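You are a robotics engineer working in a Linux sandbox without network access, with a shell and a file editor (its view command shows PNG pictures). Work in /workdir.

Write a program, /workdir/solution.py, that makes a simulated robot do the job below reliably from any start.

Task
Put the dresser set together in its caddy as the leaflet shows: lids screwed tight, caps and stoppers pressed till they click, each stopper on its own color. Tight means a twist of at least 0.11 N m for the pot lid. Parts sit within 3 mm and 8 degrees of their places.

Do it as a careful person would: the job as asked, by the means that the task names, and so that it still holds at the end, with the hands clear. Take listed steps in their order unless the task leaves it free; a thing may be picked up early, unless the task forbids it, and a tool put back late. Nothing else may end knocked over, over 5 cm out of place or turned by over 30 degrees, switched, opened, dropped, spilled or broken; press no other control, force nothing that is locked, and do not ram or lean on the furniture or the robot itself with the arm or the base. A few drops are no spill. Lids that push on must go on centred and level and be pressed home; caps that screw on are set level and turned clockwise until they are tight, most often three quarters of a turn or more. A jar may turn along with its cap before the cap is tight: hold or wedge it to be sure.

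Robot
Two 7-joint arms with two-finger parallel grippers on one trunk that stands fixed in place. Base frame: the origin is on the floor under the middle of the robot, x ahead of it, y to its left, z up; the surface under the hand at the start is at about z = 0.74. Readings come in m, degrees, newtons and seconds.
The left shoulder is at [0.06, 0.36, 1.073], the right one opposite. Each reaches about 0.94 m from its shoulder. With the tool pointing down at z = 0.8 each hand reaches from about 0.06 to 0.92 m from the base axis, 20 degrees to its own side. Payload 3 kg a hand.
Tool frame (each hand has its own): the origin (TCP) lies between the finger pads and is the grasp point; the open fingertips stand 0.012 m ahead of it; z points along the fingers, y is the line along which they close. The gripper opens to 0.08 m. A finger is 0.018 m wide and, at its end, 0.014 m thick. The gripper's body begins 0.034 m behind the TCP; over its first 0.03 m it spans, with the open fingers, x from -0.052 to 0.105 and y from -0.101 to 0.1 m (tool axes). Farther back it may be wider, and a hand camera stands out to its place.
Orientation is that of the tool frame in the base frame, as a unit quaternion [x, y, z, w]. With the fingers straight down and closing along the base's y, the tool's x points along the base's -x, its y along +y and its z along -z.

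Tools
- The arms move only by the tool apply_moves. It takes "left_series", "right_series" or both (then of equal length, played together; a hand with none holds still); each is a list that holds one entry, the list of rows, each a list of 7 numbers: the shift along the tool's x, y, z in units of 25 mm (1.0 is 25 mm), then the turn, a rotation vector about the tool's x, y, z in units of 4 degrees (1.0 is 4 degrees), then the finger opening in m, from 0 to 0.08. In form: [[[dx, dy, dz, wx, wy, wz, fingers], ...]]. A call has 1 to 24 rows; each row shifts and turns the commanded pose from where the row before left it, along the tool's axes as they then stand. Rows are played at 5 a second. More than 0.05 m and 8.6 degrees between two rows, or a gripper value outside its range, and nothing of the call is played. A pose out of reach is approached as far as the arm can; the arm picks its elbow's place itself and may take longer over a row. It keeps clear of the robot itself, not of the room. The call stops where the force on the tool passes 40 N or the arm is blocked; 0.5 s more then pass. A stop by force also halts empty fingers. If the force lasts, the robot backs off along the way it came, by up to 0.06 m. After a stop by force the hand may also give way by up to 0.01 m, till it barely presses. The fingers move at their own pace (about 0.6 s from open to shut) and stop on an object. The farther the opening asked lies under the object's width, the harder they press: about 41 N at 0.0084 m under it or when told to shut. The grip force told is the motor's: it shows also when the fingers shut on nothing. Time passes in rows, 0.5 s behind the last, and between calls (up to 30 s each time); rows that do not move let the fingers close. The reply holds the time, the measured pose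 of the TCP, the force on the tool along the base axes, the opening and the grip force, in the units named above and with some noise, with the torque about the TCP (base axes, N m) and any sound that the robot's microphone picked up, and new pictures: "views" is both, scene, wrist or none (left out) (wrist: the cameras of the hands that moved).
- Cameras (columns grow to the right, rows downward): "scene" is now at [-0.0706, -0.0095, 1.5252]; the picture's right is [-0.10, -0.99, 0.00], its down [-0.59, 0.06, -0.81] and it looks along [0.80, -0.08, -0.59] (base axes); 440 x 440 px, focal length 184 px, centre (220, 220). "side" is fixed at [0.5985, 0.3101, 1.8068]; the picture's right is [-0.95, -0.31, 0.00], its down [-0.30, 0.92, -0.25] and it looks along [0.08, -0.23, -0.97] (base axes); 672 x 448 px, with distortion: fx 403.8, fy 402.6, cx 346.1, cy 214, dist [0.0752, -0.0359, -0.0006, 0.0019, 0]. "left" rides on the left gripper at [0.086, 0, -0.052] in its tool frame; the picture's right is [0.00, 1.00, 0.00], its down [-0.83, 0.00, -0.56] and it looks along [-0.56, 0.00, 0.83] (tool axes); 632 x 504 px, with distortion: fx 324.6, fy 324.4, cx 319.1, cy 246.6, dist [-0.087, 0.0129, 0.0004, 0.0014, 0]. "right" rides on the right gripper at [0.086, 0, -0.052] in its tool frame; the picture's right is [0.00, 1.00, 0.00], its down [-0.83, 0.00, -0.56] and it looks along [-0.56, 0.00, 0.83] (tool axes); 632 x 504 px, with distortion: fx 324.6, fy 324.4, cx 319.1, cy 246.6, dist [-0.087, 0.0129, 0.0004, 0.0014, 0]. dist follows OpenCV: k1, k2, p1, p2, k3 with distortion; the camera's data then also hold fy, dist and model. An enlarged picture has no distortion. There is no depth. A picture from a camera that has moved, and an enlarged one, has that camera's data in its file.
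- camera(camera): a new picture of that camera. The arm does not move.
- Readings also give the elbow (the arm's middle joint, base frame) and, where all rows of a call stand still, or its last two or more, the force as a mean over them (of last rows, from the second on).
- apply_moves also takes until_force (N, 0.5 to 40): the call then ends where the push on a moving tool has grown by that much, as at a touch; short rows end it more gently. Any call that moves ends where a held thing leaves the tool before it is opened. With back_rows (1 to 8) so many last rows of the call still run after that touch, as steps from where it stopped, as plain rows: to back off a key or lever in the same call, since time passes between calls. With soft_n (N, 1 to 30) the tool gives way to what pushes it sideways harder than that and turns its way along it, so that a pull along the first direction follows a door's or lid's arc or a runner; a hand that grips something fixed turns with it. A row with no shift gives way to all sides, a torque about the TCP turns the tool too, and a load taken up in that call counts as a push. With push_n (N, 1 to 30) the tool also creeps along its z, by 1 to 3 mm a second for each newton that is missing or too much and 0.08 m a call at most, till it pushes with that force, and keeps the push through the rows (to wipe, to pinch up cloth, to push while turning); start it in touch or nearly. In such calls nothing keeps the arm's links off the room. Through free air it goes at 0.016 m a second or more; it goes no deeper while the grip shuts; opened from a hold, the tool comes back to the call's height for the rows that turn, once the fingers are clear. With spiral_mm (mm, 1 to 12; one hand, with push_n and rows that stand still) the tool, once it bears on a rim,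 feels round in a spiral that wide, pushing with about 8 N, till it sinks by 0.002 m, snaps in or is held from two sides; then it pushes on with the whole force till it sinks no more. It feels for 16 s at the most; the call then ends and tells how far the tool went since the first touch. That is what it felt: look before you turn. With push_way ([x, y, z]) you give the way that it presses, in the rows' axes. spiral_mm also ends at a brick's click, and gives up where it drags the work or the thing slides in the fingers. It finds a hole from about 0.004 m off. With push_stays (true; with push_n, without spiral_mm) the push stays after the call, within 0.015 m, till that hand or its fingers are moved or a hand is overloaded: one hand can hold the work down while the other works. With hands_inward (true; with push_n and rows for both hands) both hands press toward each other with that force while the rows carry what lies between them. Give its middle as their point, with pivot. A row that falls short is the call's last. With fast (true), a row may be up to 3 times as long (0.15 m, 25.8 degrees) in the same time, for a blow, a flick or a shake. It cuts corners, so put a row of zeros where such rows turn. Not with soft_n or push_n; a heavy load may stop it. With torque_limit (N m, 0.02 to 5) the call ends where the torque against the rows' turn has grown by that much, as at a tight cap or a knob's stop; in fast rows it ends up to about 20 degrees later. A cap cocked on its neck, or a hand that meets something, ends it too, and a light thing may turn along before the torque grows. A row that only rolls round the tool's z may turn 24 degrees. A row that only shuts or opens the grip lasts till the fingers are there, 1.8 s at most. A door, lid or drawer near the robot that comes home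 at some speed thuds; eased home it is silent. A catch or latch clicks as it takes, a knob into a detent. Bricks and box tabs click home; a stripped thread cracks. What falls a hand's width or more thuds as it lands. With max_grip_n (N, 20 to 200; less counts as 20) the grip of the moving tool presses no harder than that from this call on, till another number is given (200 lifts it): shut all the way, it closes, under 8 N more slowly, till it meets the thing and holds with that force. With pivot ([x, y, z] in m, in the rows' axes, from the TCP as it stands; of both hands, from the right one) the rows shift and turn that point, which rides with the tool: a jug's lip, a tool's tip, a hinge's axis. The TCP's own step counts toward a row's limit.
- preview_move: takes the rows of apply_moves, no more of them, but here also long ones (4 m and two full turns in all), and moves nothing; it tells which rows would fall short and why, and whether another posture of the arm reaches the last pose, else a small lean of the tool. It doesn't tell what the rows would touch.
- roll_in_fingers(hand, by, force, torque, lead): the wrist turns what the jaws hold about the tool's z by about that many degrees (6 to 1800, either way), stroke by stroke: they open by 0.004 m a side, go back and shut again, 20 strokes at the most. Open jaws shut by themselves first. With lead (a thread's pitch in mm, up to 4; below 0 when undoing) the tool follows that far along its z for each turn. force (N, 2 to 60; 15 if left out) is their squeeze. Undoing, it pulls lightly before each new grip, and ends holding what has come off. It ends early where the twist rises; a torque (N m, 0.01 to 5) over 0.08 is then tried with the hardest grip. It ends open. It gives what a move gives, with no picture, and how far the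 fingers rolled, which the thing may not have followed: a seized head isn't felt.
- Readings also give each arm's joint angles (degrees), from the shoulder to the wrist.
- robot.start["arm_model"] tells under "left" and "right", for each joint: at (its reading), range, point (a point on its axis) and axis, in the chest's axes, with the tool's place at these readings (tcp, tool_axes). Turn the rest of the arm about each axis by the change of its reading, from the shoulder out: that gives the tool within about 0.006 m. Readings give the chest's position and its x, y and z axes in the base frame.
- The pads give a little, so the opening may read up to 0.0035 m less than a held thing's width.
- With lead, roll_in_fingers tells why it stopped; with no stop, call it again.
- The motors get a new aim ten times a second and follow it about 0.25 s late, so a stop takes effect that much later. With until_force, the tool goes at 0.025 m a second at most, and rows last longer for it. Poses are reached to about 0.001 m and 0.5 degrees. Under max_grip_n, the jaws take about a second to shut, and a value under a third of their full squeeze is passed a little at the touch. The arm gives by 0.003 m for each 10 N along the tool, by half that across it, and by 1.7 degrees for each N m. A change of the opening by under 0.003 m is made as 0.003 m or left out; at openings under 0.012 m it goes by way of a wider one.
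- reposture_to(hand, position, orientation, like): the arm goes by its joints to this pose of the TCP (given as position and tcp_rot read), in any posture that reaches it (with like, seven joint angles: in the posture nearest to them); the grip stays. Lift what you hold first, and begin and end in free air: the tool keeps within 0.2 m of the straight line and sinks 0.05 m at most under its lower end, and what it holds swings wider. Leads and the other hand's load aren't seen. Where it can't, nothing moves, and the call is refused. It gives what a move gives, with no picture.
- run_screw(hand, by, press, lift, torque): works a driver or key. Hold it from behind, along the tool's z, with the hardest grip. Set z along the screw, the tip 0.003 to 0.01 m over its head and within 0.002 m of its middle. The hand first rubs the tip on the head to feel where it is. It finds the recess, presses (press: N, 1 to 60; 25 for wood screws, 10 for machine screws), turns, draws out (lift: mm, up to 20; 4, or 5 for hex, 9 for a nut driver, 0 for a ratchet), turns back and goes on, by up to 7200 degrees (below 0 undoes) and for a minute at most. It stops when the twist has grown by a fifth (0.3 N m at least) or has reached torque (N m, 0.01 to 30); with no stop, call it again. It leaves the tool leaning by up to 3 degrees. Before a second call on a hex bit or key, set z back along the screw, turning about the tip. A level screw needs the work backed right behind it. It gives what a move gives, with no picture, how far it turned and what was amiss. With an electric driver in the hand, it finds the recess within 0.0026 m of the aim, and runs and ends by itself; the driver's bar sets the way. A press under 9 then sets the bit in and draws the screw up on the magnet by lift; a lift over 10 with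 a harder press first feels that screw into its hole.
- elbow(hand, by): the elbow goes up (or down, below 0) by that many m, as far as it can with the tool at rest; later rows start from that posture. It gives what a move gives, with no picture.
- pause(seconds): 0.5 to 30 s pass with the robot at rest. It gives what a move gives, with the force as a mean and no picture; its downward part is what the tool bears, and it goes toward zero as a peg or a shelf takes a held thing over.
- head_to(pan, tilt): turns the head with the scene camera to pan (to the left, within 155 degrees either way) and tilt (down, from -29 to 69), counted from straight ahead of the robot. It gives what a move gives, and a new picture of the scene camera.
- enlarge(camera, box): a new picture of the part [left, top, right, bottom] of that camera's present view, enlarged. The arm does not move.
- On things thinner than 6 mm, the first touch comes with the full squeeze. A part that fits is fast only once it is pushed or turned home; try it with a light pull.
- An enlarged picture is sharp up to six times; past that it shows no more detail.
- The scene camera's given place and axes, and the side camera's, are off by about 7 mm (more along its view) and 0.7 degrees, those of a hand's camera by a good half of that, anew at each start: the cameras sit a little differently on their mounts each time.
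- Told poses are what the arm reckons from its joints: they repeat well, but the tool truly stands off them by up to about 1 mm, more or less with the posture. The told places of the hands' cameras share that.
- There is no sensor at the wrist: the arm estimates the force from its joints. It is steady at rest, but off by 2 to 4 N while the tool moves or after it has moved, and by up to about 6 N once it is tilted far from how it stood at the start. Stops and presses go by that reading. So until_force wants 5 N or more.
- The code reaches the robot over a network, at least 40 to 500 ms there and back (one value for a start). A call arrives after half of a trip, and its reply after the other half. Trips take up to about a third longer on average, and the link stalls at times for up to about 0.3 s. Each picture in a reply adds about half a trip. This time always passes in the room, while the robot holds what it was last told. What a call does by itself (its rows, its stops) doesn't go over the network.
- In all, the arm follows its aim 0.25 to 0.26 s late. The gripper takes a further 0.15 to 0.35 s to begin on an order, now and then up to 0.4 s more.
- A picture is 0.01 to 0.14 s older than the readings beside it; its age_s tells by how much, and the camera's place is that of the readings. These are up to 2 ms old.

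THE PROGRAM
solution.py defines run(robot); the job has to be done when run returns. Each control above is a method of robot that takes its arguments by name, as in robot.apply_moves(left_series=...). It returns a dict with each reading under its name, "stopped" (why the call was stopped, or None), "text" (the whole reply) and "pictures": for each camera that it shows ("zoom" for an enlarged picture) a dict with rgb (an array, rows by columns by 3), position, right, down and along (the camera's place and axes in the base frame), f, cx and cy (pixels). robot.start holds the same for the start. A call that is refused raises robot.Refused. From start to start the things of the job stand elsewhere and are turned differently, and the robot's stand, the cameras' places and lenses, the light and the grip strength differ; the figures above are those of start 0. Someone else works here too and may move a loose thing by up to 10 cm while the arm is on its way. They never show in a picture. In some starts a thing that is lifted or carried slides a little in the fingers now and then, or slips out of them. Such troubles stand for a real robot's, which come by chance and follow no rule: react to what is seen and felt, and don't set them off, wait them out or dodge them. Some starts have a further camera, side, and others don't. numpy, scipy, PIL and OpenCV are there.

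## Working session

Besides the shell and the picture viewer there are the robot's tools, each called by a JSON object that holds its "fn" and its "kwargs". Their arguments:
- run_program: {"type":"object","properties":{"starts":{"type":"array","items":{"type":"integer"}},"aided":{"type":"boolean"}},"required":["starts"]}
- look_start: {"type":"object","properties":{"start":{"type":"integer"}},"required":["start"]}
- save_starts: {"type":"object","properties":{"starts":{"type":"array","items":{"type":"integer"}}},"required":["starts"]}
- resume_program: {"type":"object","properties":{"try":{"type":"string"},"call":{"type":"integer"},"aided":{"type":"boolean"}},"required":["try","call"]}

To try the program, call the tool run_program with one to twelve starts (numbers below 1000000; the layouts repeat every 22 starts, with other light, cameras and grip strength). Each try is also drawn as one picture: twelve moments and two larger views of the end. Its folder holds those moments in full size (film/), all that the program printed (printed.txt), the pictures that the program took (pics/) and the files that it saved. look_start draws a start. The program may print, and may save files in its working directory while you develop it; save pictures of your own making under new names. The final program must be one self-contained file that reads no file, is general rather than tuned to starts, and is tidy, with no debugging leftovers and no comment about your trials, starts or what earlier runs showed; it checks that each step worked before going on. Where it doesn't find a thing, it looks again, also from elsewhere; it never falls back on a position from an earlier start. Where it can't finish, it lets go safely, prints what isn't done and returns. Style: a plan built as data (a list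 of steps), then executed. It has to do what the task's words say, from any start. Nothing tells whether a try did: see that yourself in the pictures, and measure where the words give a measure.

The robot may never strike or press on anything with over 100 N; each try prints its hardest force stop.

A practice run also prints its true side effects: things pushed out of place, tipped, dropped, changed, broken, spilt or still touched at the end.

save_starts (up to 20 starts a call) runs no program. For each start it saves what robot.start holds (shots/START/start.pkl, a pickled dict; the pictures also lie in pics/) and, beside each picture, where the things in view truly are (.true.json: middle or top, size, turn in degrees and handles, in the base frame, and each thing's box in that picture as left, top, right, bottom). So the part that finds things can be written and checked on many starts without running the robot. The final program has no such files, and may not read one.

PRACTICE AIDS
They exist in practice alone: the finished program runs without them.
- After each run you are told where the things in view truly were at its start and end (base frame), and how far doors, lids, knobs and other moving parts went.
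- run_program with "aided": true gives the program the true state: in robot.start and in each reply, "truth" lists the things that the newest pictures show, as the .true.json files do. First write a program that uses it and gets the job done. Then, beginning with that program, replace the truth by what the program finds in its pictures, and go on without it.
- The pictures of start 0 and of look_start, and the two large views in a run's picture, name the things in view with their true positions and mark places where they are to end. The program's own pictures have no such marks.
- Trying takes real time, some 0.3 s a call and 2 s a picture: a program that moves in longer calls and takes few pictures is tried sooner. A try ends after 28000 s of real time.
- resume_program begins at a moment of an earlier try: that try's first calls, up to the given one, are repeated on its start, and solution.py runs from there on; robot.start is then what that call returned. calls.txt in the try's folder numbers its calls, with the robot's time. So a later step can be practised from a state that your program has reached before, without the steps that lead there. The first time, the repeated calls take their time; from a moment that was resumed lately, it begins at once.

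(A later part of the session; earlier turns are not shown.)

```bash
cd /workdir && cat src/40_arms.py src/50_bench.py
```

```text
# --------------------------------------------------------------------- arms

POINTING_DOWN = np.diag([1.0, -1.0, -1.0])
FINGERTIP = 11 * MM
GENTLE_GRIP, FULL_GRIP = 20, 200
HAND_BODY = Shape(Block((-24, -102, -56), (24, 102, -34), 4), Block((-32, -102, -106), (32, 102, -52), 8),
                  Block((-53, -18, -90), (-24, 18, -44)), Block((24, -21, -106), (105, 21, -52), 6),
                  Block((64, -19, -76), (86, 19, -40), 2), Block((-46, -46, -290), (46, 46, -100), 30))
WRIST = Shape(Block((-57, -115, -57), (57, 115, 57), 52))


@functools.lru_cache(maxsize=None)
def fingers_at(millimetres):
    """The two fingers in the tool frame at this opening."""
    solids = []
    for side, (inner, outer, wide, back, tip) in itertools.product(
            (-1, 1), ((0, 14, 9, -8.5, 11), (7, 20, 10, -18, -8.5), (12, 27, 11, -36, -18))):
        ends = sorted((side * (millimetres / 2 + inner), side * (millimetres / 2 + outer)))
        solids.append(Block((-wide, ends[0], back), (wide, ends[1], tip)))
    return Shape(*solids)


def tool_pose(position, heading, tilt=0.0):
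    """The tool pointing down with its camera toward heading, then tilted so that the camera rises."""
    return frame(position, turn("z", heading) @ turn("y", -tilt) @ POINTING_DOWN)


def camera_pose(picture):
    axes = np.transpose([picture["right"], picture["down"], picture["along"]])
    return frame(picture["position"], Rotation.from_matrix(axes).as_matrix())


class Mishap(Exception):
    """Something didn't go as expected; the step may be tried again."""


@dataclass(frozen=True)
class Posture:
    """wrist: where that joint is; side: the way from there to the tool's axis; spare: the reach that is left (mm);
    roll: the last joint's angle; strain: how awkward it all is, infinite if the arm can't do it."""
    wrist: np.ndarray
    side: np.ndarray
    spare: np.ndarray
    roll: np.ndarray
    strain: np.ndarray


class Linkage:
    """What an arm can reach, reckoned with its elbow up in the plane through shoulder and wrist."""

    def __init__(self, start, side):
        model = start["arm_model"][side]
        chest = frame(start["chest position"], np.transpose(start["chest axes"]))
        points, axes = carry(chest, model["point"]), unit(np.array(model["axis"]) @ chest[:3, :3].T)
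        self.first = chest @ frame(model["tcp"], Rotation.from_matrix(np.transpose(model["tool_axes"])).as_matrix())
        self.shoulder, elbow, wrist = points[1], points[3], points[5]
        self.upper, self.fore = np.linalg.norm(elbow - self.shoulder), np.linalg.norm(wrist - elbow)
        self.skew = math.acos(abs(unit(wrist - elbow) @ axes[4]))
        x, y, self.ahead = -carry(inverse(self.first), wrist)
        self.aside = math.hypot(x, y)
        self.sense = np.sign(axes[6] @ self.first[:3, 2])
        self.roll_range = np.array(model["range"][6])
        self.roll_zero = model["at"][6] + self.sense * math.degrees(math.atan2(y, x))

    def posture(self, poses):
        """What tool poses (one, or an array of them) ask of the arm."""
        axis = poses[..., :3, 2]
        flange = poses[..., :3, 3] - self.ahead * axis
        forearm = outward = unit((flange - self.shoulder) * [1, 1, 0])
        for _ in range(4):
            side = unit(forearm - dot(forearm, axis)[..., None] * axis)
            wrist = flange - self.aside * side
            span = np.linalg.norm(wrist - self.shoulder, axis=-1, keepdims=True)
            way = (wrist - self.shoulder) / span
            dip = self.skew + np.arccos(np.minimum((span ** 2 + self.fore ** 2 - self.upper ** 2) / (2 * span * self.fore), 1))
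            forearm = np.cos(dip) * way + np.sin(dip) * unit(way[..., 2:] * way - UP)
        bend = np.degrees(np.arccos(np.clip(dot(forearm, axis), -1, 1))) * np.sign(dot(side, outward))
        roll = self.roll_zero - self.sense * np.degrees(np.arctan2(dot(side, poses[..., :3, 1]), dot(side, poses[..., :3, 0])))
        roll = self.roll_range.mean() + wrap(roll - self.roll_range.mean())
        spare = (self.upper + self.fore - span[..., 0]) / MM
        stop = np.minimum(roll - self.roll_range[0], self.roll_range[1] - roll)
        strain = (np.maximum(35 - spare, 0) / 12) ** 2 + (np.maximum(35 - bend, 0) / 12) ** 2 + np.maximum(30 - stop, 0) / 10
        return Posture(wrist, side, spare, roll, np.where((spare > 3) & (bend > 14) & (stop > 10), strain, np.inf))

    def wrist(self, pose):
        """The pose of the wrist's housing."""
        posture, axis = self.posture(pose), pose[:3, 2]
        return frame(posture.wrist, np.transpose([posture.side, np.cross(axis, posture.side), axis]))

    def glide(self, a, b, step):
        """Poses from a to b; the tool rolls the way round that its last joint allows."""
        swing = Rotation.align_vectors([b[:3, 2]], [a[:3, 2]])[0]
        rest = (swing.as_matrix() @ a[:3, :3]).T @ b[:3, :3]
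        twist = math.degrees(math.atan2(rest[1, 0], rest[0, 0]))
        twist += 360 * round((self.sense * (self.posture(b).roll - self.posture(a).roll) - twist) / 360)
        count = math.ceil(max(gap_between(a, b) / step, math.hypot(math.degrees(swing.magnitude()), twist) / 8, 1))
        return [frame(a[:3, 3] + share * (b[:3, 3] - a[:3, 3]),
                      (swing ** share).as_matrix() @ a[:3, :3] @ turn("z", share * twist))
                for share in np.arange(1, count + 1) / count]


class Hand:
    """One arm with its gripper and camera."""

    def __init__(self, robot, side):
        self.robot, self.side = robot, side
        self.linkage = Linkage(robot.start, side)
        self.told_mount = inverse(self.linkage.first) @ camera_pose(robot.start["pictures"][side])
        self.mount, self.bias, self.grey = self.told_mount, np.zeros(3), None
        self.clicks = 0
        self.note(robot.start)
        self.fingers = min(self.opening, 0.08)

    def note(self, reply):
        def reading(name):
            return reply[f"{self.side}_{name}"]

        self.pose = frame(reading("position") + self.bias, Rotation.from_quat(reading("tcp_rot")).as_matrix())
        self.opening, self.roll = reading("opening"), reading("joint angles")[6]
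        self.force, self.torque = np.array(reading("ft_force")), np.array(reading("ft_torque"))
        self.clicks += "snap" in reply.get("heard", "")
        self.reply = reply
        return reply

    def play(self, poses, **options):
        """Steps through the poses from where the tool stands; returns why it was stopped, if it was."""
        rows = []
        for a, b in zip([self.pose] + poses, poses):
            step = inverse(a) @ b
            spin = Rotation.from_matrix(step[:3, :3]).as_rotvec(degrees=True)
            rows.append([float(v) for v in (*step[:3, 3] / 0.025, *spin / 4, self.fingers)])
        views = options.pop("views", "none")
        while rows:
            batch, rows = rows[:24], rows[24:]
            self.note(self.robot.apply_moves(**{f"{self.side}_series": [batch]}, **options,
                                             views="none" if rows else views))
            if self.reply["stopped"]:
                break
        return self.reply["stopped"]

    def move(self, goal, step=0.045, **options):
        return self.play(self.linkage.glide(self.pose, goal, step), **options)

    def set_fingers(self, opening, squeeze=GENTLE_GRIP):
        self.fingers = min(opening, 0.08)
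        self.play([self.pose], max_grip_n=squeeze)

    def push(self, force, **options):
        """Presses straight down with that force for a moment; what is over 30 N comes from going deeper."""
        self.play([self.pose] * 8, push_n=min(force, 30), push_way=[float(v) for v in -self.pose[2, :3]], **options)
        if force > 30:
            self.move(raised(self.pose, -0.008), step=0.001, until_force=force - 30)

    def screw(self, degrees, torque):
        """Turns what is between the fingers clockwise; returns whether it was the torque that ended it."""
        self.note(self.robot.roll_in_fingers(hand=self.side, by=degrees, force=30, torque=torque, lead=3))
        self.fingers = min(self.opening, 0.08)
        return "rose to the torque" in self.reply["text"]

    def view(self):
        """What the hand's camera shows now."""
        picture = (self.reply.get("pictures") or {}).get(self.side)
        if picture is None:
            self.play([self.pose], views="wrist")
            picture = self.reply["pictures"][self.side]
        # The picture's axes are told more finely than the tool's quaternion.
        self.pose = frame(self.pose[:3, 3], (camera_pose(picture) @ inverse(self.told_mount))[:3, :3])
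        view = View(picture, self.pose, self.mount, fingers_at(round(self.opening / MM)), self.grey)
        self.grey = view.grey
        return view

    def looking_at(self, point, heading, tilt, distance):
        """The tool pose from which the camera has the point a little above its picture's middle."""
        pose = tool_pose((0, 0, 0), heading, tilt)
        return shifted(pose, point - carry(pose @ self.mount, unit(np.array([0, -0.12, 1])) * distance))

    def calibrate(self, views, poses):
        """Finds the camera's true seat on the hand, and the arm's error in height, from fits of the caddy
        in several views. Returns the caddy's pose and the error (pixels) that is left."""
        marks = grid((-135, 0, 135), (-75, 0, 75), [23]) * MM
        seen = [carry(inverse(view.pose) @ pose, marks) for view, pose in zip(views, poses)]
        guess = upright(*np.mean([pose[:2, 3] for pose in poses], 0), TABLE, yaw_of(poses[0]))
        spread = np.r_[np.diag(slack((5, 5, 5), (0.5, 0.5, 0.5))), np.diag(slack((20, 20, 2), (0, 0, 3)))]

        def unpack(x):
            step = x * spread
            return nudged(self.told_mount, step[:6], self.told_mount[:3, 3]), nudged(guess, step[6:], guess[:3, 3])

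        def errors(x):
            mount, caddy = unpack(x)
            due = [carry(inverse(view.tool @ mount) @ caddy, marks) for view in views]
            return np.r_[(unit(np.array(due)) - unit(np.array(seen))).ravel() * views[0].focal[0], 0.5 * x]

        answer = least_squares(errors, np.zeros(12))
        self.mount, caddy = unpack(answer.x)
        rise = TABLE - caddy[2, 3]
        self.bias, self.pose = self.bias + rise * UP, raised(self.pose, rise)
        return raised(caddy, rise), np.sqrt(np.mean(answer.fun[:-12] ** 2))
# ------------------------------------------------------- what is known to be where

CRUISE = TABLE + 0.135


class Thing:
    """A thing whose pose is kept relative to what carries it: another thing, a hand or (None) the table."""

    def __init__(self, name, kind):
        self.name, self.kind, self.shape = name, kind, kind.shape
        self.base = self.local = self.grip = None
        self.lost = True

    @property
    def pose(self):
        return self.local if self.base is None else self.base.pose @ self.local

    @property
    def known(self):
        return not self.lost and (not isinstance(self.base, Thing) or self.base.known)

    def put(self, pose, base):
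        self.base, self.local, self.lost = base, pose if base is None else inverse(base.pose) @ pose, False

    def forget(self):
        """Keeps the last pose only as a hint for the search."""
        if isinstance(self.base, Hand):
            self.put(self.pose, None)
        self.lost = True

    def lose(self, why):
        """Forgets the pose; returns the mishap to raise."""
        self.forget()
        return Mishap(f"the {self.name} {why}")


class Room:
    """The things as points, to tell how near a hand comes to them."""

    FAR = 0.02

    def __init__(self, things):
        clouds = [carry(thing.pose, thing.shape.skin) for thing in things]
        self.points = np.vstack([np.zeros((0, 3))] + clouds).T.copy()
        self.owners = np.repeat(np.arange(len(clouds)), [len(cloud) for cloud in clouds])
        self.slabs = [(k, thing.shape.solids[0], inverse(thing.pose))
                      for k, thing in enumerate(things) if thing.kind in (CADDY, BOARD)]
        self.count, self.memory = len(clouds), {}

    def gaps(self, bodies):
        """The least distance of the bodies (shape, pose) from each thing, and lastly from the table."""
        def close_to(box, points):
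            return ((points > box.low[:, None] - self.FAR) & (points < box.high[:, None] + self.FAR)).all(0)

        gaps = np.full(self.count + 1, self.FAR)
        for shape, pose in bodies:
            local = pose[:3, :3].T @ (self.points - pose[:3, 3:])
            near = close_to(shape, local)
            local, owners = local[:, near], self.owners[near]
            for solid in shape.solids if len(owners) else ():
                near = close_to(solid, local)
                if near.any():
                    np.minimum.at(gaps, owners[near], solid.distance(local[:, near].T))
            heights = shape.skin @ pose[2, :3] + pose[2, 3] - TABLE
            gaps[-1] = min(gaps[-1], heights.min())
            # An edge could dip into a broad top between that top's points.
            for k, slab, back in self.slabs if heights.min() < 0.035 else ():
                gaps[k] = min(gaps[k], slab.distance(carry(back @ pose, shape.skin[heights < heights.min() + MM])).min())
        return gaps

    def hand_gaps(self, hand, tool, opening, load=None):
        bodies = [(fingers_at(round(opening / MM)), tool), (HAND_BODY, tool), (WRIST, hand.linkage.wrist(tool))]
        return self.gaps(bodies + ([(load.shape, tool @ load.local)] if load else []))

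    def crowding(self, hand, tool, opening):
        """How cramped a tool pose is; infinite if the hand would touch something."""
        key = hand, round(opening / MM), (np.round(tool, 4) + 0.0).tobytes()
        if key not in self.memory:
            gaps = self.hand_gaps(hand, tool, opening) / MM
            self.memory[key] = np.inf if gaps.min() < 1 else np.sum(np.maximum(8 - gaps, 0) ** 2) / 8
        return self.memory[key]


class Bench:
    """The things on the table, and the two hands that look for them and move among them."""

    def __init__(self, robot):
        self.hands = [Hand(robot, "left"), Hand(robot, "right")]
        kinds = {"caddy": CADDY, "board": BOARD, "leaflet": LEAFLET}
        for side in ("left", "right"):
            kinds.update({f"{side} pot": POT, f"{side} lid": LID, f"{side} lipstick": LIPSTICK, f"{side} cap": CAP})
        for colour in BOTTLES:
            kinds.update({f"{colour} bottle": BOTTLES[colour], f"{colour} stopper": STOPPERS[colour]})
        self.things = {name: Thing(name, kind) for name, kind in kinds.items()}
        self.caddy, self.board = self.things["caddy"], self.things["board"]
        self.corners, self.vain_searches = None, 0

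    def known(self, *but):
        return [thing for thing in self.things.values() if thing.known and thing not in but]

    def missing(self):
        return [thing for thing in self.things.values() if thing.lost and thing.kind is not LEAFLET]

    def screens(self, *but):
< truncated lines 303-323 >
...           if gap < widest:
                    break
            else:
                best, widest = ends, gap
            if widest > 17 * MM:
                break
        if best is None:
            raise Mishap("no free way for the hand")
        stops = [hand.pose, *best, goal]
        legs = [(a, b) for a, b in zip(stops, stops[1:]) if not np.allclose(a, b, atol=1e-5)]
        return [pose for a, b in legs for pose in hand.linkage.glide(a, b, 0.03 if load else 0.045)]

    def go(self, hand, goal, views="none"):
        for _ in range(2):
            stopped = hand.play(self.way(hand, goal) + [goal], views=views)
            self.check_load(hand)
            if stopped:
                raise Mishap(f"the {hand.side} hand was stopped: {stopped}")
            if gap_between(hand.pose, goal) < 4 * MM and angle_between(hand.pose, goal) < 2:
                return
        raise Mishap(f"the {hand.side} hand didn't get to its place")

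    def park(self, hand):
        rest = tool_pose(hand.linkage.shoulder * [1, 1.4, 1] + [0.34, 0, -0.07], 180)
        if offset_between(hand.pose, rest) > 0.03:
            self.go(hand, rest)

    def look_from(self, hand, goal, opening=0.08):
        """Takes the hand to the goal, the other one being out of its way, and returns its camera's view."""
        for other in self.hands:
            if other is not hand:
                self.park(other)
        if not self.load(hand):
            hand.fingers = min(opening, 0.08)
        self.go(hand, goal, "wrist")
        return hand.view()

    def check_load(self, hand):
        load = self.load(hand)
        if load and (hand.opening < 6 * MM or "left the tool" in (hand.reply["stopped"] or "")):
            raise load.lose("slipped out of the fingers")

    # Looking

    def viewpoints(self, hand, point, distance, count):
        """Tool poses from which the camera sees the point: the handiest, and others as unlike as can be."""
        room, options = self.room(), []
        inward = unit((hand.linkage.shoulder - point) * [1, 1, 0])
        for heading, tilt, short in itertools.product(range(0, 360, 30), (0, 18, -15), (0, 0.2, 0.4)):
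            pose = hand.looking_at(point + inward * short * distance, heading, tilt, distance)
            cost = hand.linkage.posture(pose).strain + 4 * short + abs(tilt) / 30
            if cost < 4 and room.hand_gaps(hand, pose, 0.08, self.load(hand)).min() >= Room.FAR:
                options.append((cost, pose))
        chosen = []
        while options and len(chosen) < count:
            def appeal(option):
                cost, pose = option
                unlike = [angle_between(pose, other) + 1.5 * math.degrees(np.linalg.norm(pose[:3, 2] - other[:3, 2]))
                          for other in chosen]
                return min(unlike, default=-angle_between(pose, hand.pose) / 3) - 15 * cost

            chosen.append(max(options, key=appeal)[1])
        return chosen

    def overviews(self):
        """Views from high up over the table, more and more of it."""
        left, right = self.hands
        for hand, x, y, heading, tilt in ((right, 0.76, -0.2, 180, 12), (left, 0.76, 0.2, 180, 12),
                                          (right, 0.85, -0.35, 150, 0), (left, 0.85, 0.35, 210, 0),
                                          (right, 0.68, -0.05, 230, 10), (left, 0.68, 0.05, 130, 10),
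                                          (right, 0.65, -0.45, 180, 15), (left, 0.65, 0.45, 180, 15)):
            yield self.look_from(hand, hand.looking_at(np.array([x, y, TABLE]), heading, tilt, 0.44))

    def views_of(self, pose):
        """Three nearer views of the table round a place, by the hand that is best placed for them;
        after a search in vain they are taken from elsewhere."""
        aside = turn("z", 137 * self.vain_searches) @ (0.03 if self.vain_searches else 0, 0, 0)
        point = np.r_[pose[:2, 3], TABLE + 0.015] + aside
        for hand in sorted(self.hands, key=lambda each: np.linalg.norm(each.linkage.shoulder - point)):
            for distance in ((0.24, 0.2, 0.28)[self.vain_searches % 3], 0.32):
                goals = self.viewpoints(hand, point, distance, 3)
                if goals and gap_between(goals[0], goals[1]) > 0.04:
                    return [self.look_from(hand, goal) for goal in goals]
        return []

    def calibrate(self, hand):
        """Looks at the caddy from round about, to learn how the camera sits on the hand."""
        views, poses = [], []
        goals = self.viewpoints(hand, carry(self.caddy.pose, CADDY.shape.middle), 0.27, 5)
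        for goal in sorted(goals, key=lambda pose: -hand.linkage.posture(pose).roll):
            view = self.look_from(hand, goal)
            fit = fit_resting(view, CADDY, self.caddy.pose, self.screens(self.caddy), 22 * MM, 3, lift=6)
            fit = refine([view], CADDY, fit.pose, slack((5, 5, 5), (0.6, 0.6, 0.6)), self.screens(self.caddy), 3.0)
            if fit.good:
                views, poses = views + [view], poses + [fit.pose]
        if len(views) >= 4:
            pose, error = hand.calibrate(views, poses)
            if error < 1.0:
                self.caddy.put(pose, None)
                return True
        return False

    def find_caddy(self):
        for view in self.overviews():
            fits = find(view, CADDY, lift=6)
            if fits:
                return self.caddy.put(upright(*fits[0].pose[:2, 3], TABLE, yaw_of(fits[0].pose)), None)
        raise Mishap("the caddy is nowhere to be seen")

    def place_leaflet(self):
        hand = self.hands[1]
        for heading in (180, 205, 155):
            view = self.look_from(hand, hand.looking_at(self.caddy.pose[:3, 3] + [0.12, 0, 0], heading, -12, 0.46))
            pose = find_leaflet([view], self.caddy.pose)
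            if pose is not None:
                return self.things["leaflet"].put(pose, None)

    def survey(self):
        """Calibrates both cameras and finds every thing."""
        for hand in reversed(self.hands):
            for attempt in range(3):
                if attempt or self.caddy.lost:
                    self.find_caddy()
                    self.place_leaflet()
                if self.calibrate(hand):
                    break
            else:
                raise Mishap(f"the {hand.side} camera couldn't be calibrated")
        for count, view in enumerate(self.overviews()):
            self.take_stock(view)
            if count and not self.missing():
                break
        self.search()
        points = np.vstack([carry(thing.pose, thing.shape.skin) for thing in self.known()])
        feet = points[points[:, 2] < TABLE + 0.03, :2]
        self.corners = feet.min(0), feet.max(0)

    def take_stock(self, view):
        """Enters the things not yet found that this view shows standing on the table."""
        for thing in self.missing():
            if thing.local is None and thing.name not in BOARD_PLACES:
                fits = find(view, thing.kind, self.screens())
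                pose = next((fit.pose for fit in fits if self.in_bounds(thing.shape, fit.pose)
                             and self.room().gaps([(thing.shape, fit.pose)]).min() > -2 * MM), None)
                if pose is not None and thing is self.board:
                    self.stock_board(view, pose)
                elif pose is not None:
                    thing.put(pose, None)

    def in_bounds(self, shape, pose):
        """Whether a thing could be at this pose: near the rest, not behind the leaflet, not under the table."""
        leaflet = self.things["leaflet"]
        if leaflet.known:
            across, behind, _ = carry(inverse(leaflet.pose), carry(pose, shape.middle))
            if behind > 0 and abs(across) < 0.25:
                return False
        return offset_between(pose, self.caddy.pose) < 0.7 and lowest(shape, pose) > TABLE - 4 * MM

    def search(self):
        """Finds whatever is missing."""
        for thing in self.missing():
            best = Fit(None)
            for place in self.likely_places(thing) if thing.lost else ():
                fit = self.examine(thing, place)
                if fit.merit and offset_between(fit.pose, place) > 0.1:
                    fit = self.examine(thing, fit.pose)
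                best = best_fit([best, fit])
                if best.sure or not thing.lost:
                    break
            if thing.lost and not best.good:
                self.vain_searches += 1
                raise Mishap(f"the {thing.name} is nowhere to be seen")
            self.vain_searches = 0
            if thing is self.board and thing.lost:
                thing.put(min(likenesses(BOARD, best.pose), key=lambda pose: angle_between(pose, thing.pose)), None)
            elif thing.lost:
                stayed = thing.base is not None and gap_between(best.pose, thing.pose) < 4 * MM and is_upright(best.pose)
                thing.put(best.pose, thing.base if stayed else None)

    def likely_places(self, thing):
        """Where a missing thing was last, and then wherever it seems to be from high up."""
        if thing.local is not None:
            yield thing.pose
        standing, points = self.leads(thing, list(self.overviews()), self.caddy.pose, 0.6)
        places = standing + [frame(point) for point in points]
        yield from (pose for k, pose in enumerate(places) if all(offset_between(pose, other) > 0.06 for other in places[:k]))

    def leads(self, thing, views, middle, radius):
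        """Poses at which the thing seems to stand on the table, and points round middle that have its colour."""
        standing, paint = [], thing.kind.paint
        for view in views:
            self.take_stock(view)
            # Gold, white and black show up on many things; the bottles' colours only on their like and the leaflet.
            alike = [other for other in self.known() if paint not in BOTTLES or other.kind.paint == paint or other.kind is LEAFLET]
            view.blank([(solid, other.pose) for other in alike for solid in other.shape.solids
                        if other not in (self.caddy, self.board) or solid is not other.shape.solids[0]])
            standing += [fit.pose for fit in find(view, thing.kind, self.screens())]
        return standing, [] if thing.kind.large else blobs(views, thing.kind, middle[:3, 3], radius, self.screens())

    def examine(self, thing, place):
        """Looks at a place from three sides, and returns the fit of the thing that suits these pictures best."""
        kind, views, others = thing.kind, self.views_of(place), self.screens()
        if not views:
            return Fit(place)
        level = slack((3, 3, 1), (0, 0, 4))
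        unmoved = refine(views, kind, fit_resting(views[0], kind, place, others, 10 * MM, 6).pose, level, others)
        standing, points = self.leads(thing, views, place, 0.25)
        fits = [refine(views, kind, pose, level, others) for pose in standing]
        for point in points:
            fits.append(fit_anyhow(views, kind, point, others))
            if fits[-1].sure:
                break
        fits = [fit for fit in fits if fit.paint > 0.1] + [unmoved] * int(unmoved.edges > 0.65)
        best = strongest([fit for fit in fits if fit.seen > 0.3 and self.in_bounds(kind.shape, fit.pose)] + [Fit(place)])[0]
        return replace(best, pose=tidied(kind, cap_way_up(views, best.pose, others) if kind is CAP else best.pose))

    def stock_board(self, view, pose):
        """Enters the board and the small parts on it, as their colours show them to be laid out."""
        def layout(board, order):
            names = [f"{colour} stopper" for colour in order] + list(BOARD_PLACES)[3:]
            return [(self.things[name], board @ frame(np.multiply(place, MM)))
                    for name, place in zip(names, BOARD_PLACES.values())]

        options = itertools.product((pose, spun(pose, 180)), itertools.permutations(("pink", "green", "blue")))
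        board, order = max(options, key=lambda each: sum(paint_at(view, thing.kind, place, ())[0]
                                                         for thing, place in layout(*each)))
        self.board.put(board, None)
        for thing, place in layout(board, order):
            thing.put(place, self.board)

    def follow(self, view, thing, least=0.2):
        """Measures a resting thing anew near where it was. Returns False if at least that share
        of it should be in view and it isn't there."""
        others, large = self.screens(thing), thing.kind.large
        outline = Outline(view, thing.shape, thing.pose, others)
        if len(outline) < max(least * outline.total, 20):
            return True
        guess = raised(thing.pose, TABLE - thing.pose[2, 3]) if large else thing.pose
        for reach in (1, 3) if thing.base is None else (0.6,):
            fit = fit_resting(view, thing.kind, guess, others, reach * 5 * MM, reach * (1.5 if large else 5), 0.5 * large)
            if fit.good:
                thing.put(fit.pose, thing.base)
                return True
            if large and fit.edges > 0.45 and gap_between(fit.pose, guess) < 1.5 * MM:
                return True
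        return False

    def follow_bases(self, view, thing):
        """Measures what the thing stands on; one that it half hides and that can't have moved far may go unseen."""
        if thing.base is not None and thing.base.base is None:
            self.confirm(view, thing.base)
        elif thing.base is not None:
            self.follow_bases(view, thing.base)
            self.follow(view, thing.base, 0.35)

    def confirm(self, view, thing, least=0.2):
        self.follow_bases(view, thing)
        if not self.follow(view, thing, least):
            raise thing.lose("isn't where it was")

    def review(self, view, thing):
        """Measures the loose things round this one."""
        for other in self.known(thing, self.caddy, self.board, self.things["leaflet"]):
            if other.base is None and offset_between(other.pose, thing.pose) < 0.17:
                self.confirm(view, other, 0.8)

    def inspect(self, hand, view):
        """Measures how the hand holds its load."""
        load = self.load(hand)
        fit = fit_held(view, load.kind, load.grip)
        if not fit.good:
            raise Mishap(f"the {load.name} isn't seen between the fingers")
        load.put(fit.pose, hand)

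    def check_seat(self, view, thing):
        """Makes sure that a thing sits in or on its base as deep as it is thought to."""
        self.follow_bases(view, thing)
        fit = refine([view], thing.kind, thing.pose, slack((0.6, 0.6, 3), (0, 0, 2)), self.screens(thing), 9.0)
        if not fit.good or offset_between(fit.pose, thing.pose) > 2.5 * MM:
            raise thing.lose("isn't in its place")
        if abs(fit.pose[2, 3] - thing.pose[2, 3]) > 2.5 * MM:
            thing.put(fit.pose, thing.base)
            raise Mishap(f"the {thing.name} isn't seated")
```

```bash
cd /workdir && cat src/60_grasps.py src/70_handling.py
```

```text
# ----------------------------------------------------------- choosing grasps

SPARE_OPENING = 8 * MM
RELAY_COST = 4.0
COST = operator.attrgetter("cost")


@dataclass(frozen=True)
class Grasp:
    """tool: the tool's pose in the thing's frame; width: the thing's width between the pads;
    give: by how much less than that the fingers may end up apart."""
    tool: np.ndarray
    width: float
    cost: float
    give: float = 5 * MM


@dataclass(frozen=True)
class Route:
    """One hand takes a thing with a grasp and brings it to the pose `goal`."""
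    cost: float = np.inf
    hand: Hand = None
    grasp: Grasp = None
    goal: np.ndarray = None


def standing_holds(kind):
    """(height, tilt, how far short of the axis, cost): from above, or slanted and short for a far reach.
    The fingers' lowest edge is equally high at every tilt."""
    leans = [(tilt, 0) for tilt in (0, 14, -14, 26)] + list(itertools.product((35, 40, 44), (0, 5, 10, 15, 20)))
    for (rank, height), (tilt, short) in itertools.product(enumerate(kind.grips), leans):
        on_body = height * MM < kind.shape.solids[0].high[2] + 3 * MM
        dip = lowest(fingers_at(0), tool_pose(UP * FINGERTIP, 0, tilt)) / MM
        cost = (abs(tilt) / 16) ** 1.3 + 0.5 * short + (short / 10) ** 4 + (0.7 * rank if on_body else 3)
        yield height - dip, tilt, short, cost


def fallen_holds(kind):
    """The same for a thing that doesn't stand: from all round, so that the hand can turn it by a right angle."""
    body, core = kind.shape.solids[0], kind.shape.core[2] / MM
    heights = np.arange(body.high[2] / MM + 2, body.low[2] / MM - 3, -5)
    for height, quarter, skew, short in itertools.product(heights, range(-180, 180, 90), (0, 38, 45, 52), (0, 3, 6, 9)):
        tilt = quarter + skew
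        yield height, tilt, short * np.sign(tilt), 8 + round(abs(height - core) / 8 + short / 3) + bool(skew)


def rough_holds(kind):
    """The same at any tilt and anywhere along the thing, but for a lipstick's soft end."""
    heights = np.arange(-2, 40 if kind is LIPSTICK else kind.shape.height / MM + 4, 4)
    for height, tilt, short in itertools.product(heights, range(-180, 180, 18), (0, 3, 6, 9)):
        yield height, tilt, short * np.sign(tilt), abs(height - kind.shape.core[2] / MM) / 8 + short / 3


@functools.cache
def grasps(kind, holds=standing_holds):
    """All ways of taking a thing across its axis."""
    skin, found = np.vstack([solid.skin(2 * MM) for solid in kind.shape.solids]), []
    for height, tilt, short, cost in holds(kind):
        boxy = kind.period and height * MM < kind.shape.solids[0].high[2] + 3 * MM
        step, period = (90, kind.period) if boxy else (15, kind.period or 15)
        for heading in range(0, period, step):
            tool = tool_pose(turn("z", heading) @ (-short, 0, height) * MM, heading, tilt)
            points = carry(inverse(tool), skin)
            x, y, z = np.abs(points[:, 0]), 2 * np.abs(points[:, 1]), points[:, 2]
            width = y[(x < 9 * MM) & (z < 11 * MM)].max(initial=0)
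            on_pads = y[(x < 7 * MM) & (np.abs(z - MM) < 8 * MM)].max(initial=0)
            widest = y[np.abs(skin[:, 2] - height * MM) < 9 * MM].max()
            if on_pads > 0.88 * max(widest, width) and HAND_BODY.distance(points).min() > 2 * MM:
                found += [Grasp(frame(rotation=turn("z", a)) @ tool, width, cost) for a in range(0, 360, period)]
    return found


def grasps_at(kind, pose):
    return grasps(kind, standing_holds if is_upright(pose) else fallen_holds)


@functools.cache
def makeshifts(kind):
    """Grasps that do for lifting a thing out of a tight corner: rough ones, also askew, and end to end."""
    found = list(grasps(kind, rough_holds))
    for grasp, slew in itertools.product(grasps(kind, rough_holds), [frame(rotation=turn("z", a)) for a in (25, -25)]):
        wider = 0.1 * grasp.width + 6 * MM
        found.append(Grasp(grasp.tool @ slew, grasp.width + wider, grasp.cost + 2, grasp.give + wider))
    for heading, quarter, short in itertools.product(range(0, 360, 15), (90, -90), (0, 3, 6, 9)):
        tool = tool_pose(kind.shape.middle, heading, 90) @ frame((0, 0, -short * MM), turn("z", quarter))
        found += [Grasp(tool, kind.shape.height, 3 + short / 3)] if kind is not LIPSTICK else []
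    return [grasp for grasp in found if grasp.width + SPARE_OPENING < 0.08]


def fingertips_on(kind):
    """All ways of putting the shut fingers' tips on a thing's top."""
    return [Grasp(tool_pose(UP * kind.shape.height, heading, tilt) @ frame((0, 0, -FINGERTIP)), 0.0, abs(tilt))
            for heading in range(0, 360, 15) for tilt in (0, 7, -7, 14)]


def likenesses(kind, pose, free=False):
    """The pose in all the turns about its axis that look the same, or in any turn if that is free."""
    return [pose @ frame(rotation=turn("z", a)) for a in range(0, 360, 15 if free or not kind.period else kind.period)]


def from_above(tools):
    """Whether the tool comes from above with its closing line about level."""
    return (tools[..., 2, 2] < -0.55) & (np.abs(tools[..., 2, 1]) < 0.24)


def best_route(room, hands, options, start, goals, limit=np.inf):
    """The handiest way, at a cost under the limit, to take a thing at the pose `start` and hold it at one of `goals`."""
    tools, best = np.array([grasp.tool for grasp in options]), Route()
    usable = np.flatnonzero(from_above(start @ tools))
    pairs = np.argwhere(from_above(np.array(goals) @ tools[usable, None]))
    ways, ends = usable[pairs[:, 0]], pairs[:, 1]
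    costs = []
    for hand in hands:
        pick, place = hand.linkage.posture(start @ tools[ways]), hand.linkage.posture(np.array(goals)[ends] @ tools[ways])
        turning = (np.abs(pick.roll - hand.roll) + np.abs(place.roll - pick.roll)) / 250
        costs.append(np.array([options[way].cost for way in ways]) + pick.strain + place.strain + turning)
    for side, k in zip(*np.unravel_index(np.argsort(costs, axis=None), np.shape(costs))):
        cost, hand, grasp, goal = costs[side][k], hands[side], options[ways[k]], goals[ends[k]]
        if cost >= limit:
            break
        for pose in (start, goal):
            cost += room.crowding(hand, pose @ grasp.tool, grasp.width + SPARE_OPENING) if cost < limit else 0
        if cost < limit:
            best, limit = Route(cost, hand, grasp, goal), cost - 0.2
    return best


def free_spots(bench, thing, reaches, count):
    """Places for the thing within the stretch of table that things first stood on: roomy, and near enough
    to each of reaches: (point, distance)."""
    radius = np.linalg.norm(thing.shape.high[:2]) if is_upright(thing.pose) else thing.shape.size / 2
    low, high = bench.corners
    points = grid(*(np.arange(a + 0.015, b - 0.015, 0.008) for a, b in zip(low, high)), [TABLE])
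    cost = np.maximum(radius - np.minimum(points[:, :2] - low, high - points[:, :2]).min(1), 0) / 0.01
    for other in bench.known(thing):
        gap = other.shape.distance(carry(inverse(other.pose), points + 0.012 * UP)) - radius
        cost += np.where(gap < 0.012, np.inf, (np.maximum(0.045 - gap, 0) / 0.015) ** 2)
    for point, distance in reaches:
        cost += np.maximum(np.linalg.norm((points - point)[:, :2], axis=1) - distance, 0) / 0.04
    spots = []
    while len(spots) < count and cost.min(initial=np.inf) < np.inf:
        spots.append(points[cost.argmin()])
        cost[np.linalg.norm(points - spots[-1], axis=1) < 0.05] = np.inf
    return spots


def laid_out(kind, spot):
    """For each way that a thing may lie at the spot, or be upside down there, its like poses."""
    for attitude in level_attitudes(kind)[1:]:
        for yaw in range(0, 360 if abs(attitude[2, 2]) < 0.5 else 1, 30):
            rotation = turn("z", yaw) @ attitude
            pose = frame(spot - rotation @ kind.shape.middle, rotation)
            yield likenesses(kind, raised(pose, TABLE - lowest(kind.shape, pose)), abs(attitude[2, 2]) > 0.5)


def plan_route(bench, thing, target):
    """The next leg of the thing's way to the target, and whether it is the last. Where no hand reaches both
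    ends well, the thing is stood on the table first; where no hand can stand it up, it is laid so that one can."""
    kind, room, standing = thing.kind, bench.room(thing), is_upright(thing.pose)
    if thing.base in bench.hands:
        hands, holds = [thing.base], [Grasp(inverse(thing.local), thing.base.opening, 0.0 if standing else 8.0)]
    else:
        hands, holds = bench.hands, grasps_at(kind, thing.pose)

    def by_way_of(rival, stage):
        """The first of two legs, with the cost of both, if that beats the rival."""
        middles, ends = stage
        toll = RELAY_COST + lean_of(middles[0]) / 9
        first = best_route(room, hands, holds, thing.pose, middles, rival.cost - toll)
        if first.hand is None:
            return rival
        second = best_route(room, bench.hands, grasps_at(kind, first.goal), first.goal, ends,
                            rival.cost - toll - first.cost)
        # Standing on the table is a gain even if the way on from there isn't clear yet.
        onward = min(second.cost, 100) if is_upright(first.goal) else second.cost
        return min(rival, replace(first, cost=toll + first.cost + onward), key=COST)

    goals = likenesses(kind, target)
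    direct = best = best_route(room, hands, holds, thing.pose, goals)
    if direct.cost > RELAY_COST + 2:
        # A makeshift grasp is good enough only for bringing a thing to where it can be taken better.
        direct = best = replace(direct, cost=direct.cost + (max(0, direct.grasp.cost - 5) if direct.hand else 0))
        nearest = [min(bench.hands, key=lambda hand: offset_between(frame(hand.linkage.shoulder), pose))
                   for pose in (thing.pose, target)]
        reaches = [(hand.linkage.shoulder, 0.72) for hand in nearest] + [(thing.pose[:3, 3], 0.1 if standing else 0.3)]
        spots = free_spots(bench, thing, reaches, 5 if standing else 8)
        stands = [likenesses(kind, frame(spot), True) for spot in spots]
        best = functools.reduce(by_way_of, [(stand, goals) for stand in stands], best)
        if best.cost > 50 and not standing:
            stages = [(poses, stand) for spot, stand in zip(spots, stands) for poses in laid_out(kind, spot)]
            best = functools.reduce(by_way_of, stages, best)
    return best, best is direct
# ----------------------------------------------------------------- handling


class Handler:
    """Takes things, carries them and sets them down."""

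    def __init__(self, bench):
        self.bench = bench

    def approach(self, thing, hand, grasp, opening):
        """Brings the hand to just above the thing, looking at it on the way; returns the tool's pose for the grasp."""
        bench = self.bench
        clear = carry(thing.pose, thing.shape.skin)[:, 2].max() + FINGERTIP + 10 * MM

        def above(height):
            tool = thing.pose @ grasp.tool
            return raised(tool, max(height - tool[2, 3], 8 * MM))

        view = bench.look_from(hand, above(max(CRUISE, clear + 0.03)), opening)
        bench.confirm(view, thing)
        bench.review(view, thing)
        hand.move(above(clear), step=0.015)
        bench.confirm(hand.view(), thing)
        return thing.pose @ grasp.tool

    def grip(self, thing, hand, grasp, squeeze=GENTLE_GRIP):
        goal = self.approach(thing, hand, grasp, grasp.width + SPARE_OPENING)
        if hand.move(goal, step=0.005, until_force=8):
            raise Mishap(f"the fingers met something on their way to the {thing.name}")
        hand.set_fingers(0.0, squeeze)
        if not grasp.width - grasp.give < hand.opening < grasp.width + 2 * MM:
            raise Mishap(f"the fingers didn't close on the {thing.name}")

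    def take(self, thing, hand, grasp):
        self.grip(thing, hand, grasp)
        thing.put(thing.pose, hand)
        thing.grip = thing.local = shifted(thing.local, -carry(thing.local, thing.shape.middle) * (0, 1, 0))
        hand.move(raised(hand.pose, 0.02), step=0.007)
        self.bench.check_load(hand)

    def hover(self, thing, goal, base, depth):
        """Brings a held thing to just over the goal, and lines it up with base by sight; returns the goal as seen."""
        bench, hand = self.bench, thing.base
        place = goal if base is None else inverse(base.pose) @ goal

        def target():
            return place if base is None else base.pose @ place

        def measure(view):
            bench.inspect(hand, view)
            if base is not None:
                bench.confirm(view, base)

        measure(bench.look_from(hand, raised(target(), depth + 0.025) @ inverse(thing.local)))
        tool = target() @ inverse(thing.local)
        if hand.linkage.posture(tool).spare < 0 or bench.room().hand_gaps(hand, tool, hand.opening).min() < -0.5 * MM:
            raise Mishap(f"the {thing.name} can't be set down as it is held")
        for _ in range(3):
            stopped = hand.move(raised(target(), depth + 0.005) @ inverse(thing.local), step=0.005, until_force=8)
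            bench.check_load(hand)
            if stopped:
                raise Mishap(f"the {thing.name} met something over its place")
            measure(hand.view())
            if offset_between(thing.pose, target()) < (2 if base is None else 0.6) * MM:
                break
        return target()

    def set_down(self, thing, goal, base=None, depth=5 * MM):
        """Lowers a held thing till it touches, feels for the way in if it bears on a rim,
        and lets go if it has got to the goal."""
        hand, target = thing.base, self.hover(thing, goal, base, depth)
        leeway = (7 if base is None else 3) * MM

        def height():
            self.bench.check_load(hand)
            return thing.pose[2, 3] - target[2, 3]

        hand.move(raised(target, -leeway) @ inverse(thing.local), step=0.002, until_force=6)
        for feeling in ({}, {"spiral_mm": 3}):
            if base is not None and height() > leeway:
                hand.push(8, **feeling)
                hand.move(raised(hand.pose, -max(height() + leeway, MM)), step=0.002, until_force=6)
        if height() > leeway:
            raise Mishap(f"the {thing.name} stuck on its way down")
        thing.put(target, base)
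        self.withdraw(hand)

    def withdraw(self, hand):
        """Opens a hand that carries nothing, and raises it clear of the things."""
        if not self.bench.load(hand) and hand.fingers < hand.opening - 2 * MM:
            hand.set_fingers(hand.opening + SPARE_OPENING)
        if hand.pose[2, 3] < CRUISE + 0.03:
            hand.move(raised(hand.pose, 0.055), step=0.015)
            self.bench.check_load(hand)

    def bring(self, thing, base, place, depth):
        """Carries the thing, by way of the table if need be, to its place on base; returns the hand that did it."""
        for _ in range(6):
            route, last = plan_route(self.bench, thing, base.pose @ place)
            fallen = not is_upright(thing.pose)
            if route.hand is None:
                if thing.base not in self.bench.hands:
                    self.take(thing, *self.handiest(thing, makeshifts(thing.kind)))
                self.put_aside(thing.base)
                raise Mishap(f"the {thing.name} can't be brought to its place")
            if thing.base is not route.hand:
                self.take(thing, route.hand, route.grasp)
            if last:
                self.set_down(thing, route.goal, base, depth)
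                return route.hand
            self.set_down(thing, route.goal)
            if fallen and is_upright(route.goal):
                thing.forget()
                self.bench.search()
        raise Mishap(f"the {thing.name} gets no nearer to its place")

    def put_aside(self, hand):
        """Lowers what the hand holds by touch onto the nearest bare table, and lets go; it has to be measured anew."""
        thing = self.bench.load(hand)
        if thing is None:
            return
        foot, room = np.r_[carry(thing.pose, thing.shape.middle)[:2], lowest(thing.shape, thing.pose)], self.bench.room()
        spots = free_spots(self.bench, thing, [(foot, 0.0), (hand.linkage.shoulder, 0.72)], 8)
        tools = [shifted(hand.pose, spot + 5 * MM * UP - foot) for spot in spots]
        costs = [hand.linkage.posture(tool).strain + room.crowding(hand, tool, hand.opening) + k for k, tool in enumerate(tools)]
        if min(costs, default=np.inf) < np.inf:
            with contextlib.suppress(Mishap):
                self.bench.go(hand, raised(tools[np.argmin(costs)], 0.025))
        hand.move(raised(hand.pose, TABLE - 0.02 - lowest(thing.shape, thing.pose)), step=0.003, until_force=6)
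        thing.forget()
        self.withdraw(hand)

    def handiest(self, thing, options):
        """The best hand, and the best of the options, for working on a thing where it is."""
        route = best_route(self.bench.room(thing), self.bench.hands, options, thing.pose, [thing.pose])
        if route.hand is None:
            raise thing.lose("is out of the hands' reach")
        return route.hand, route.grasp
```

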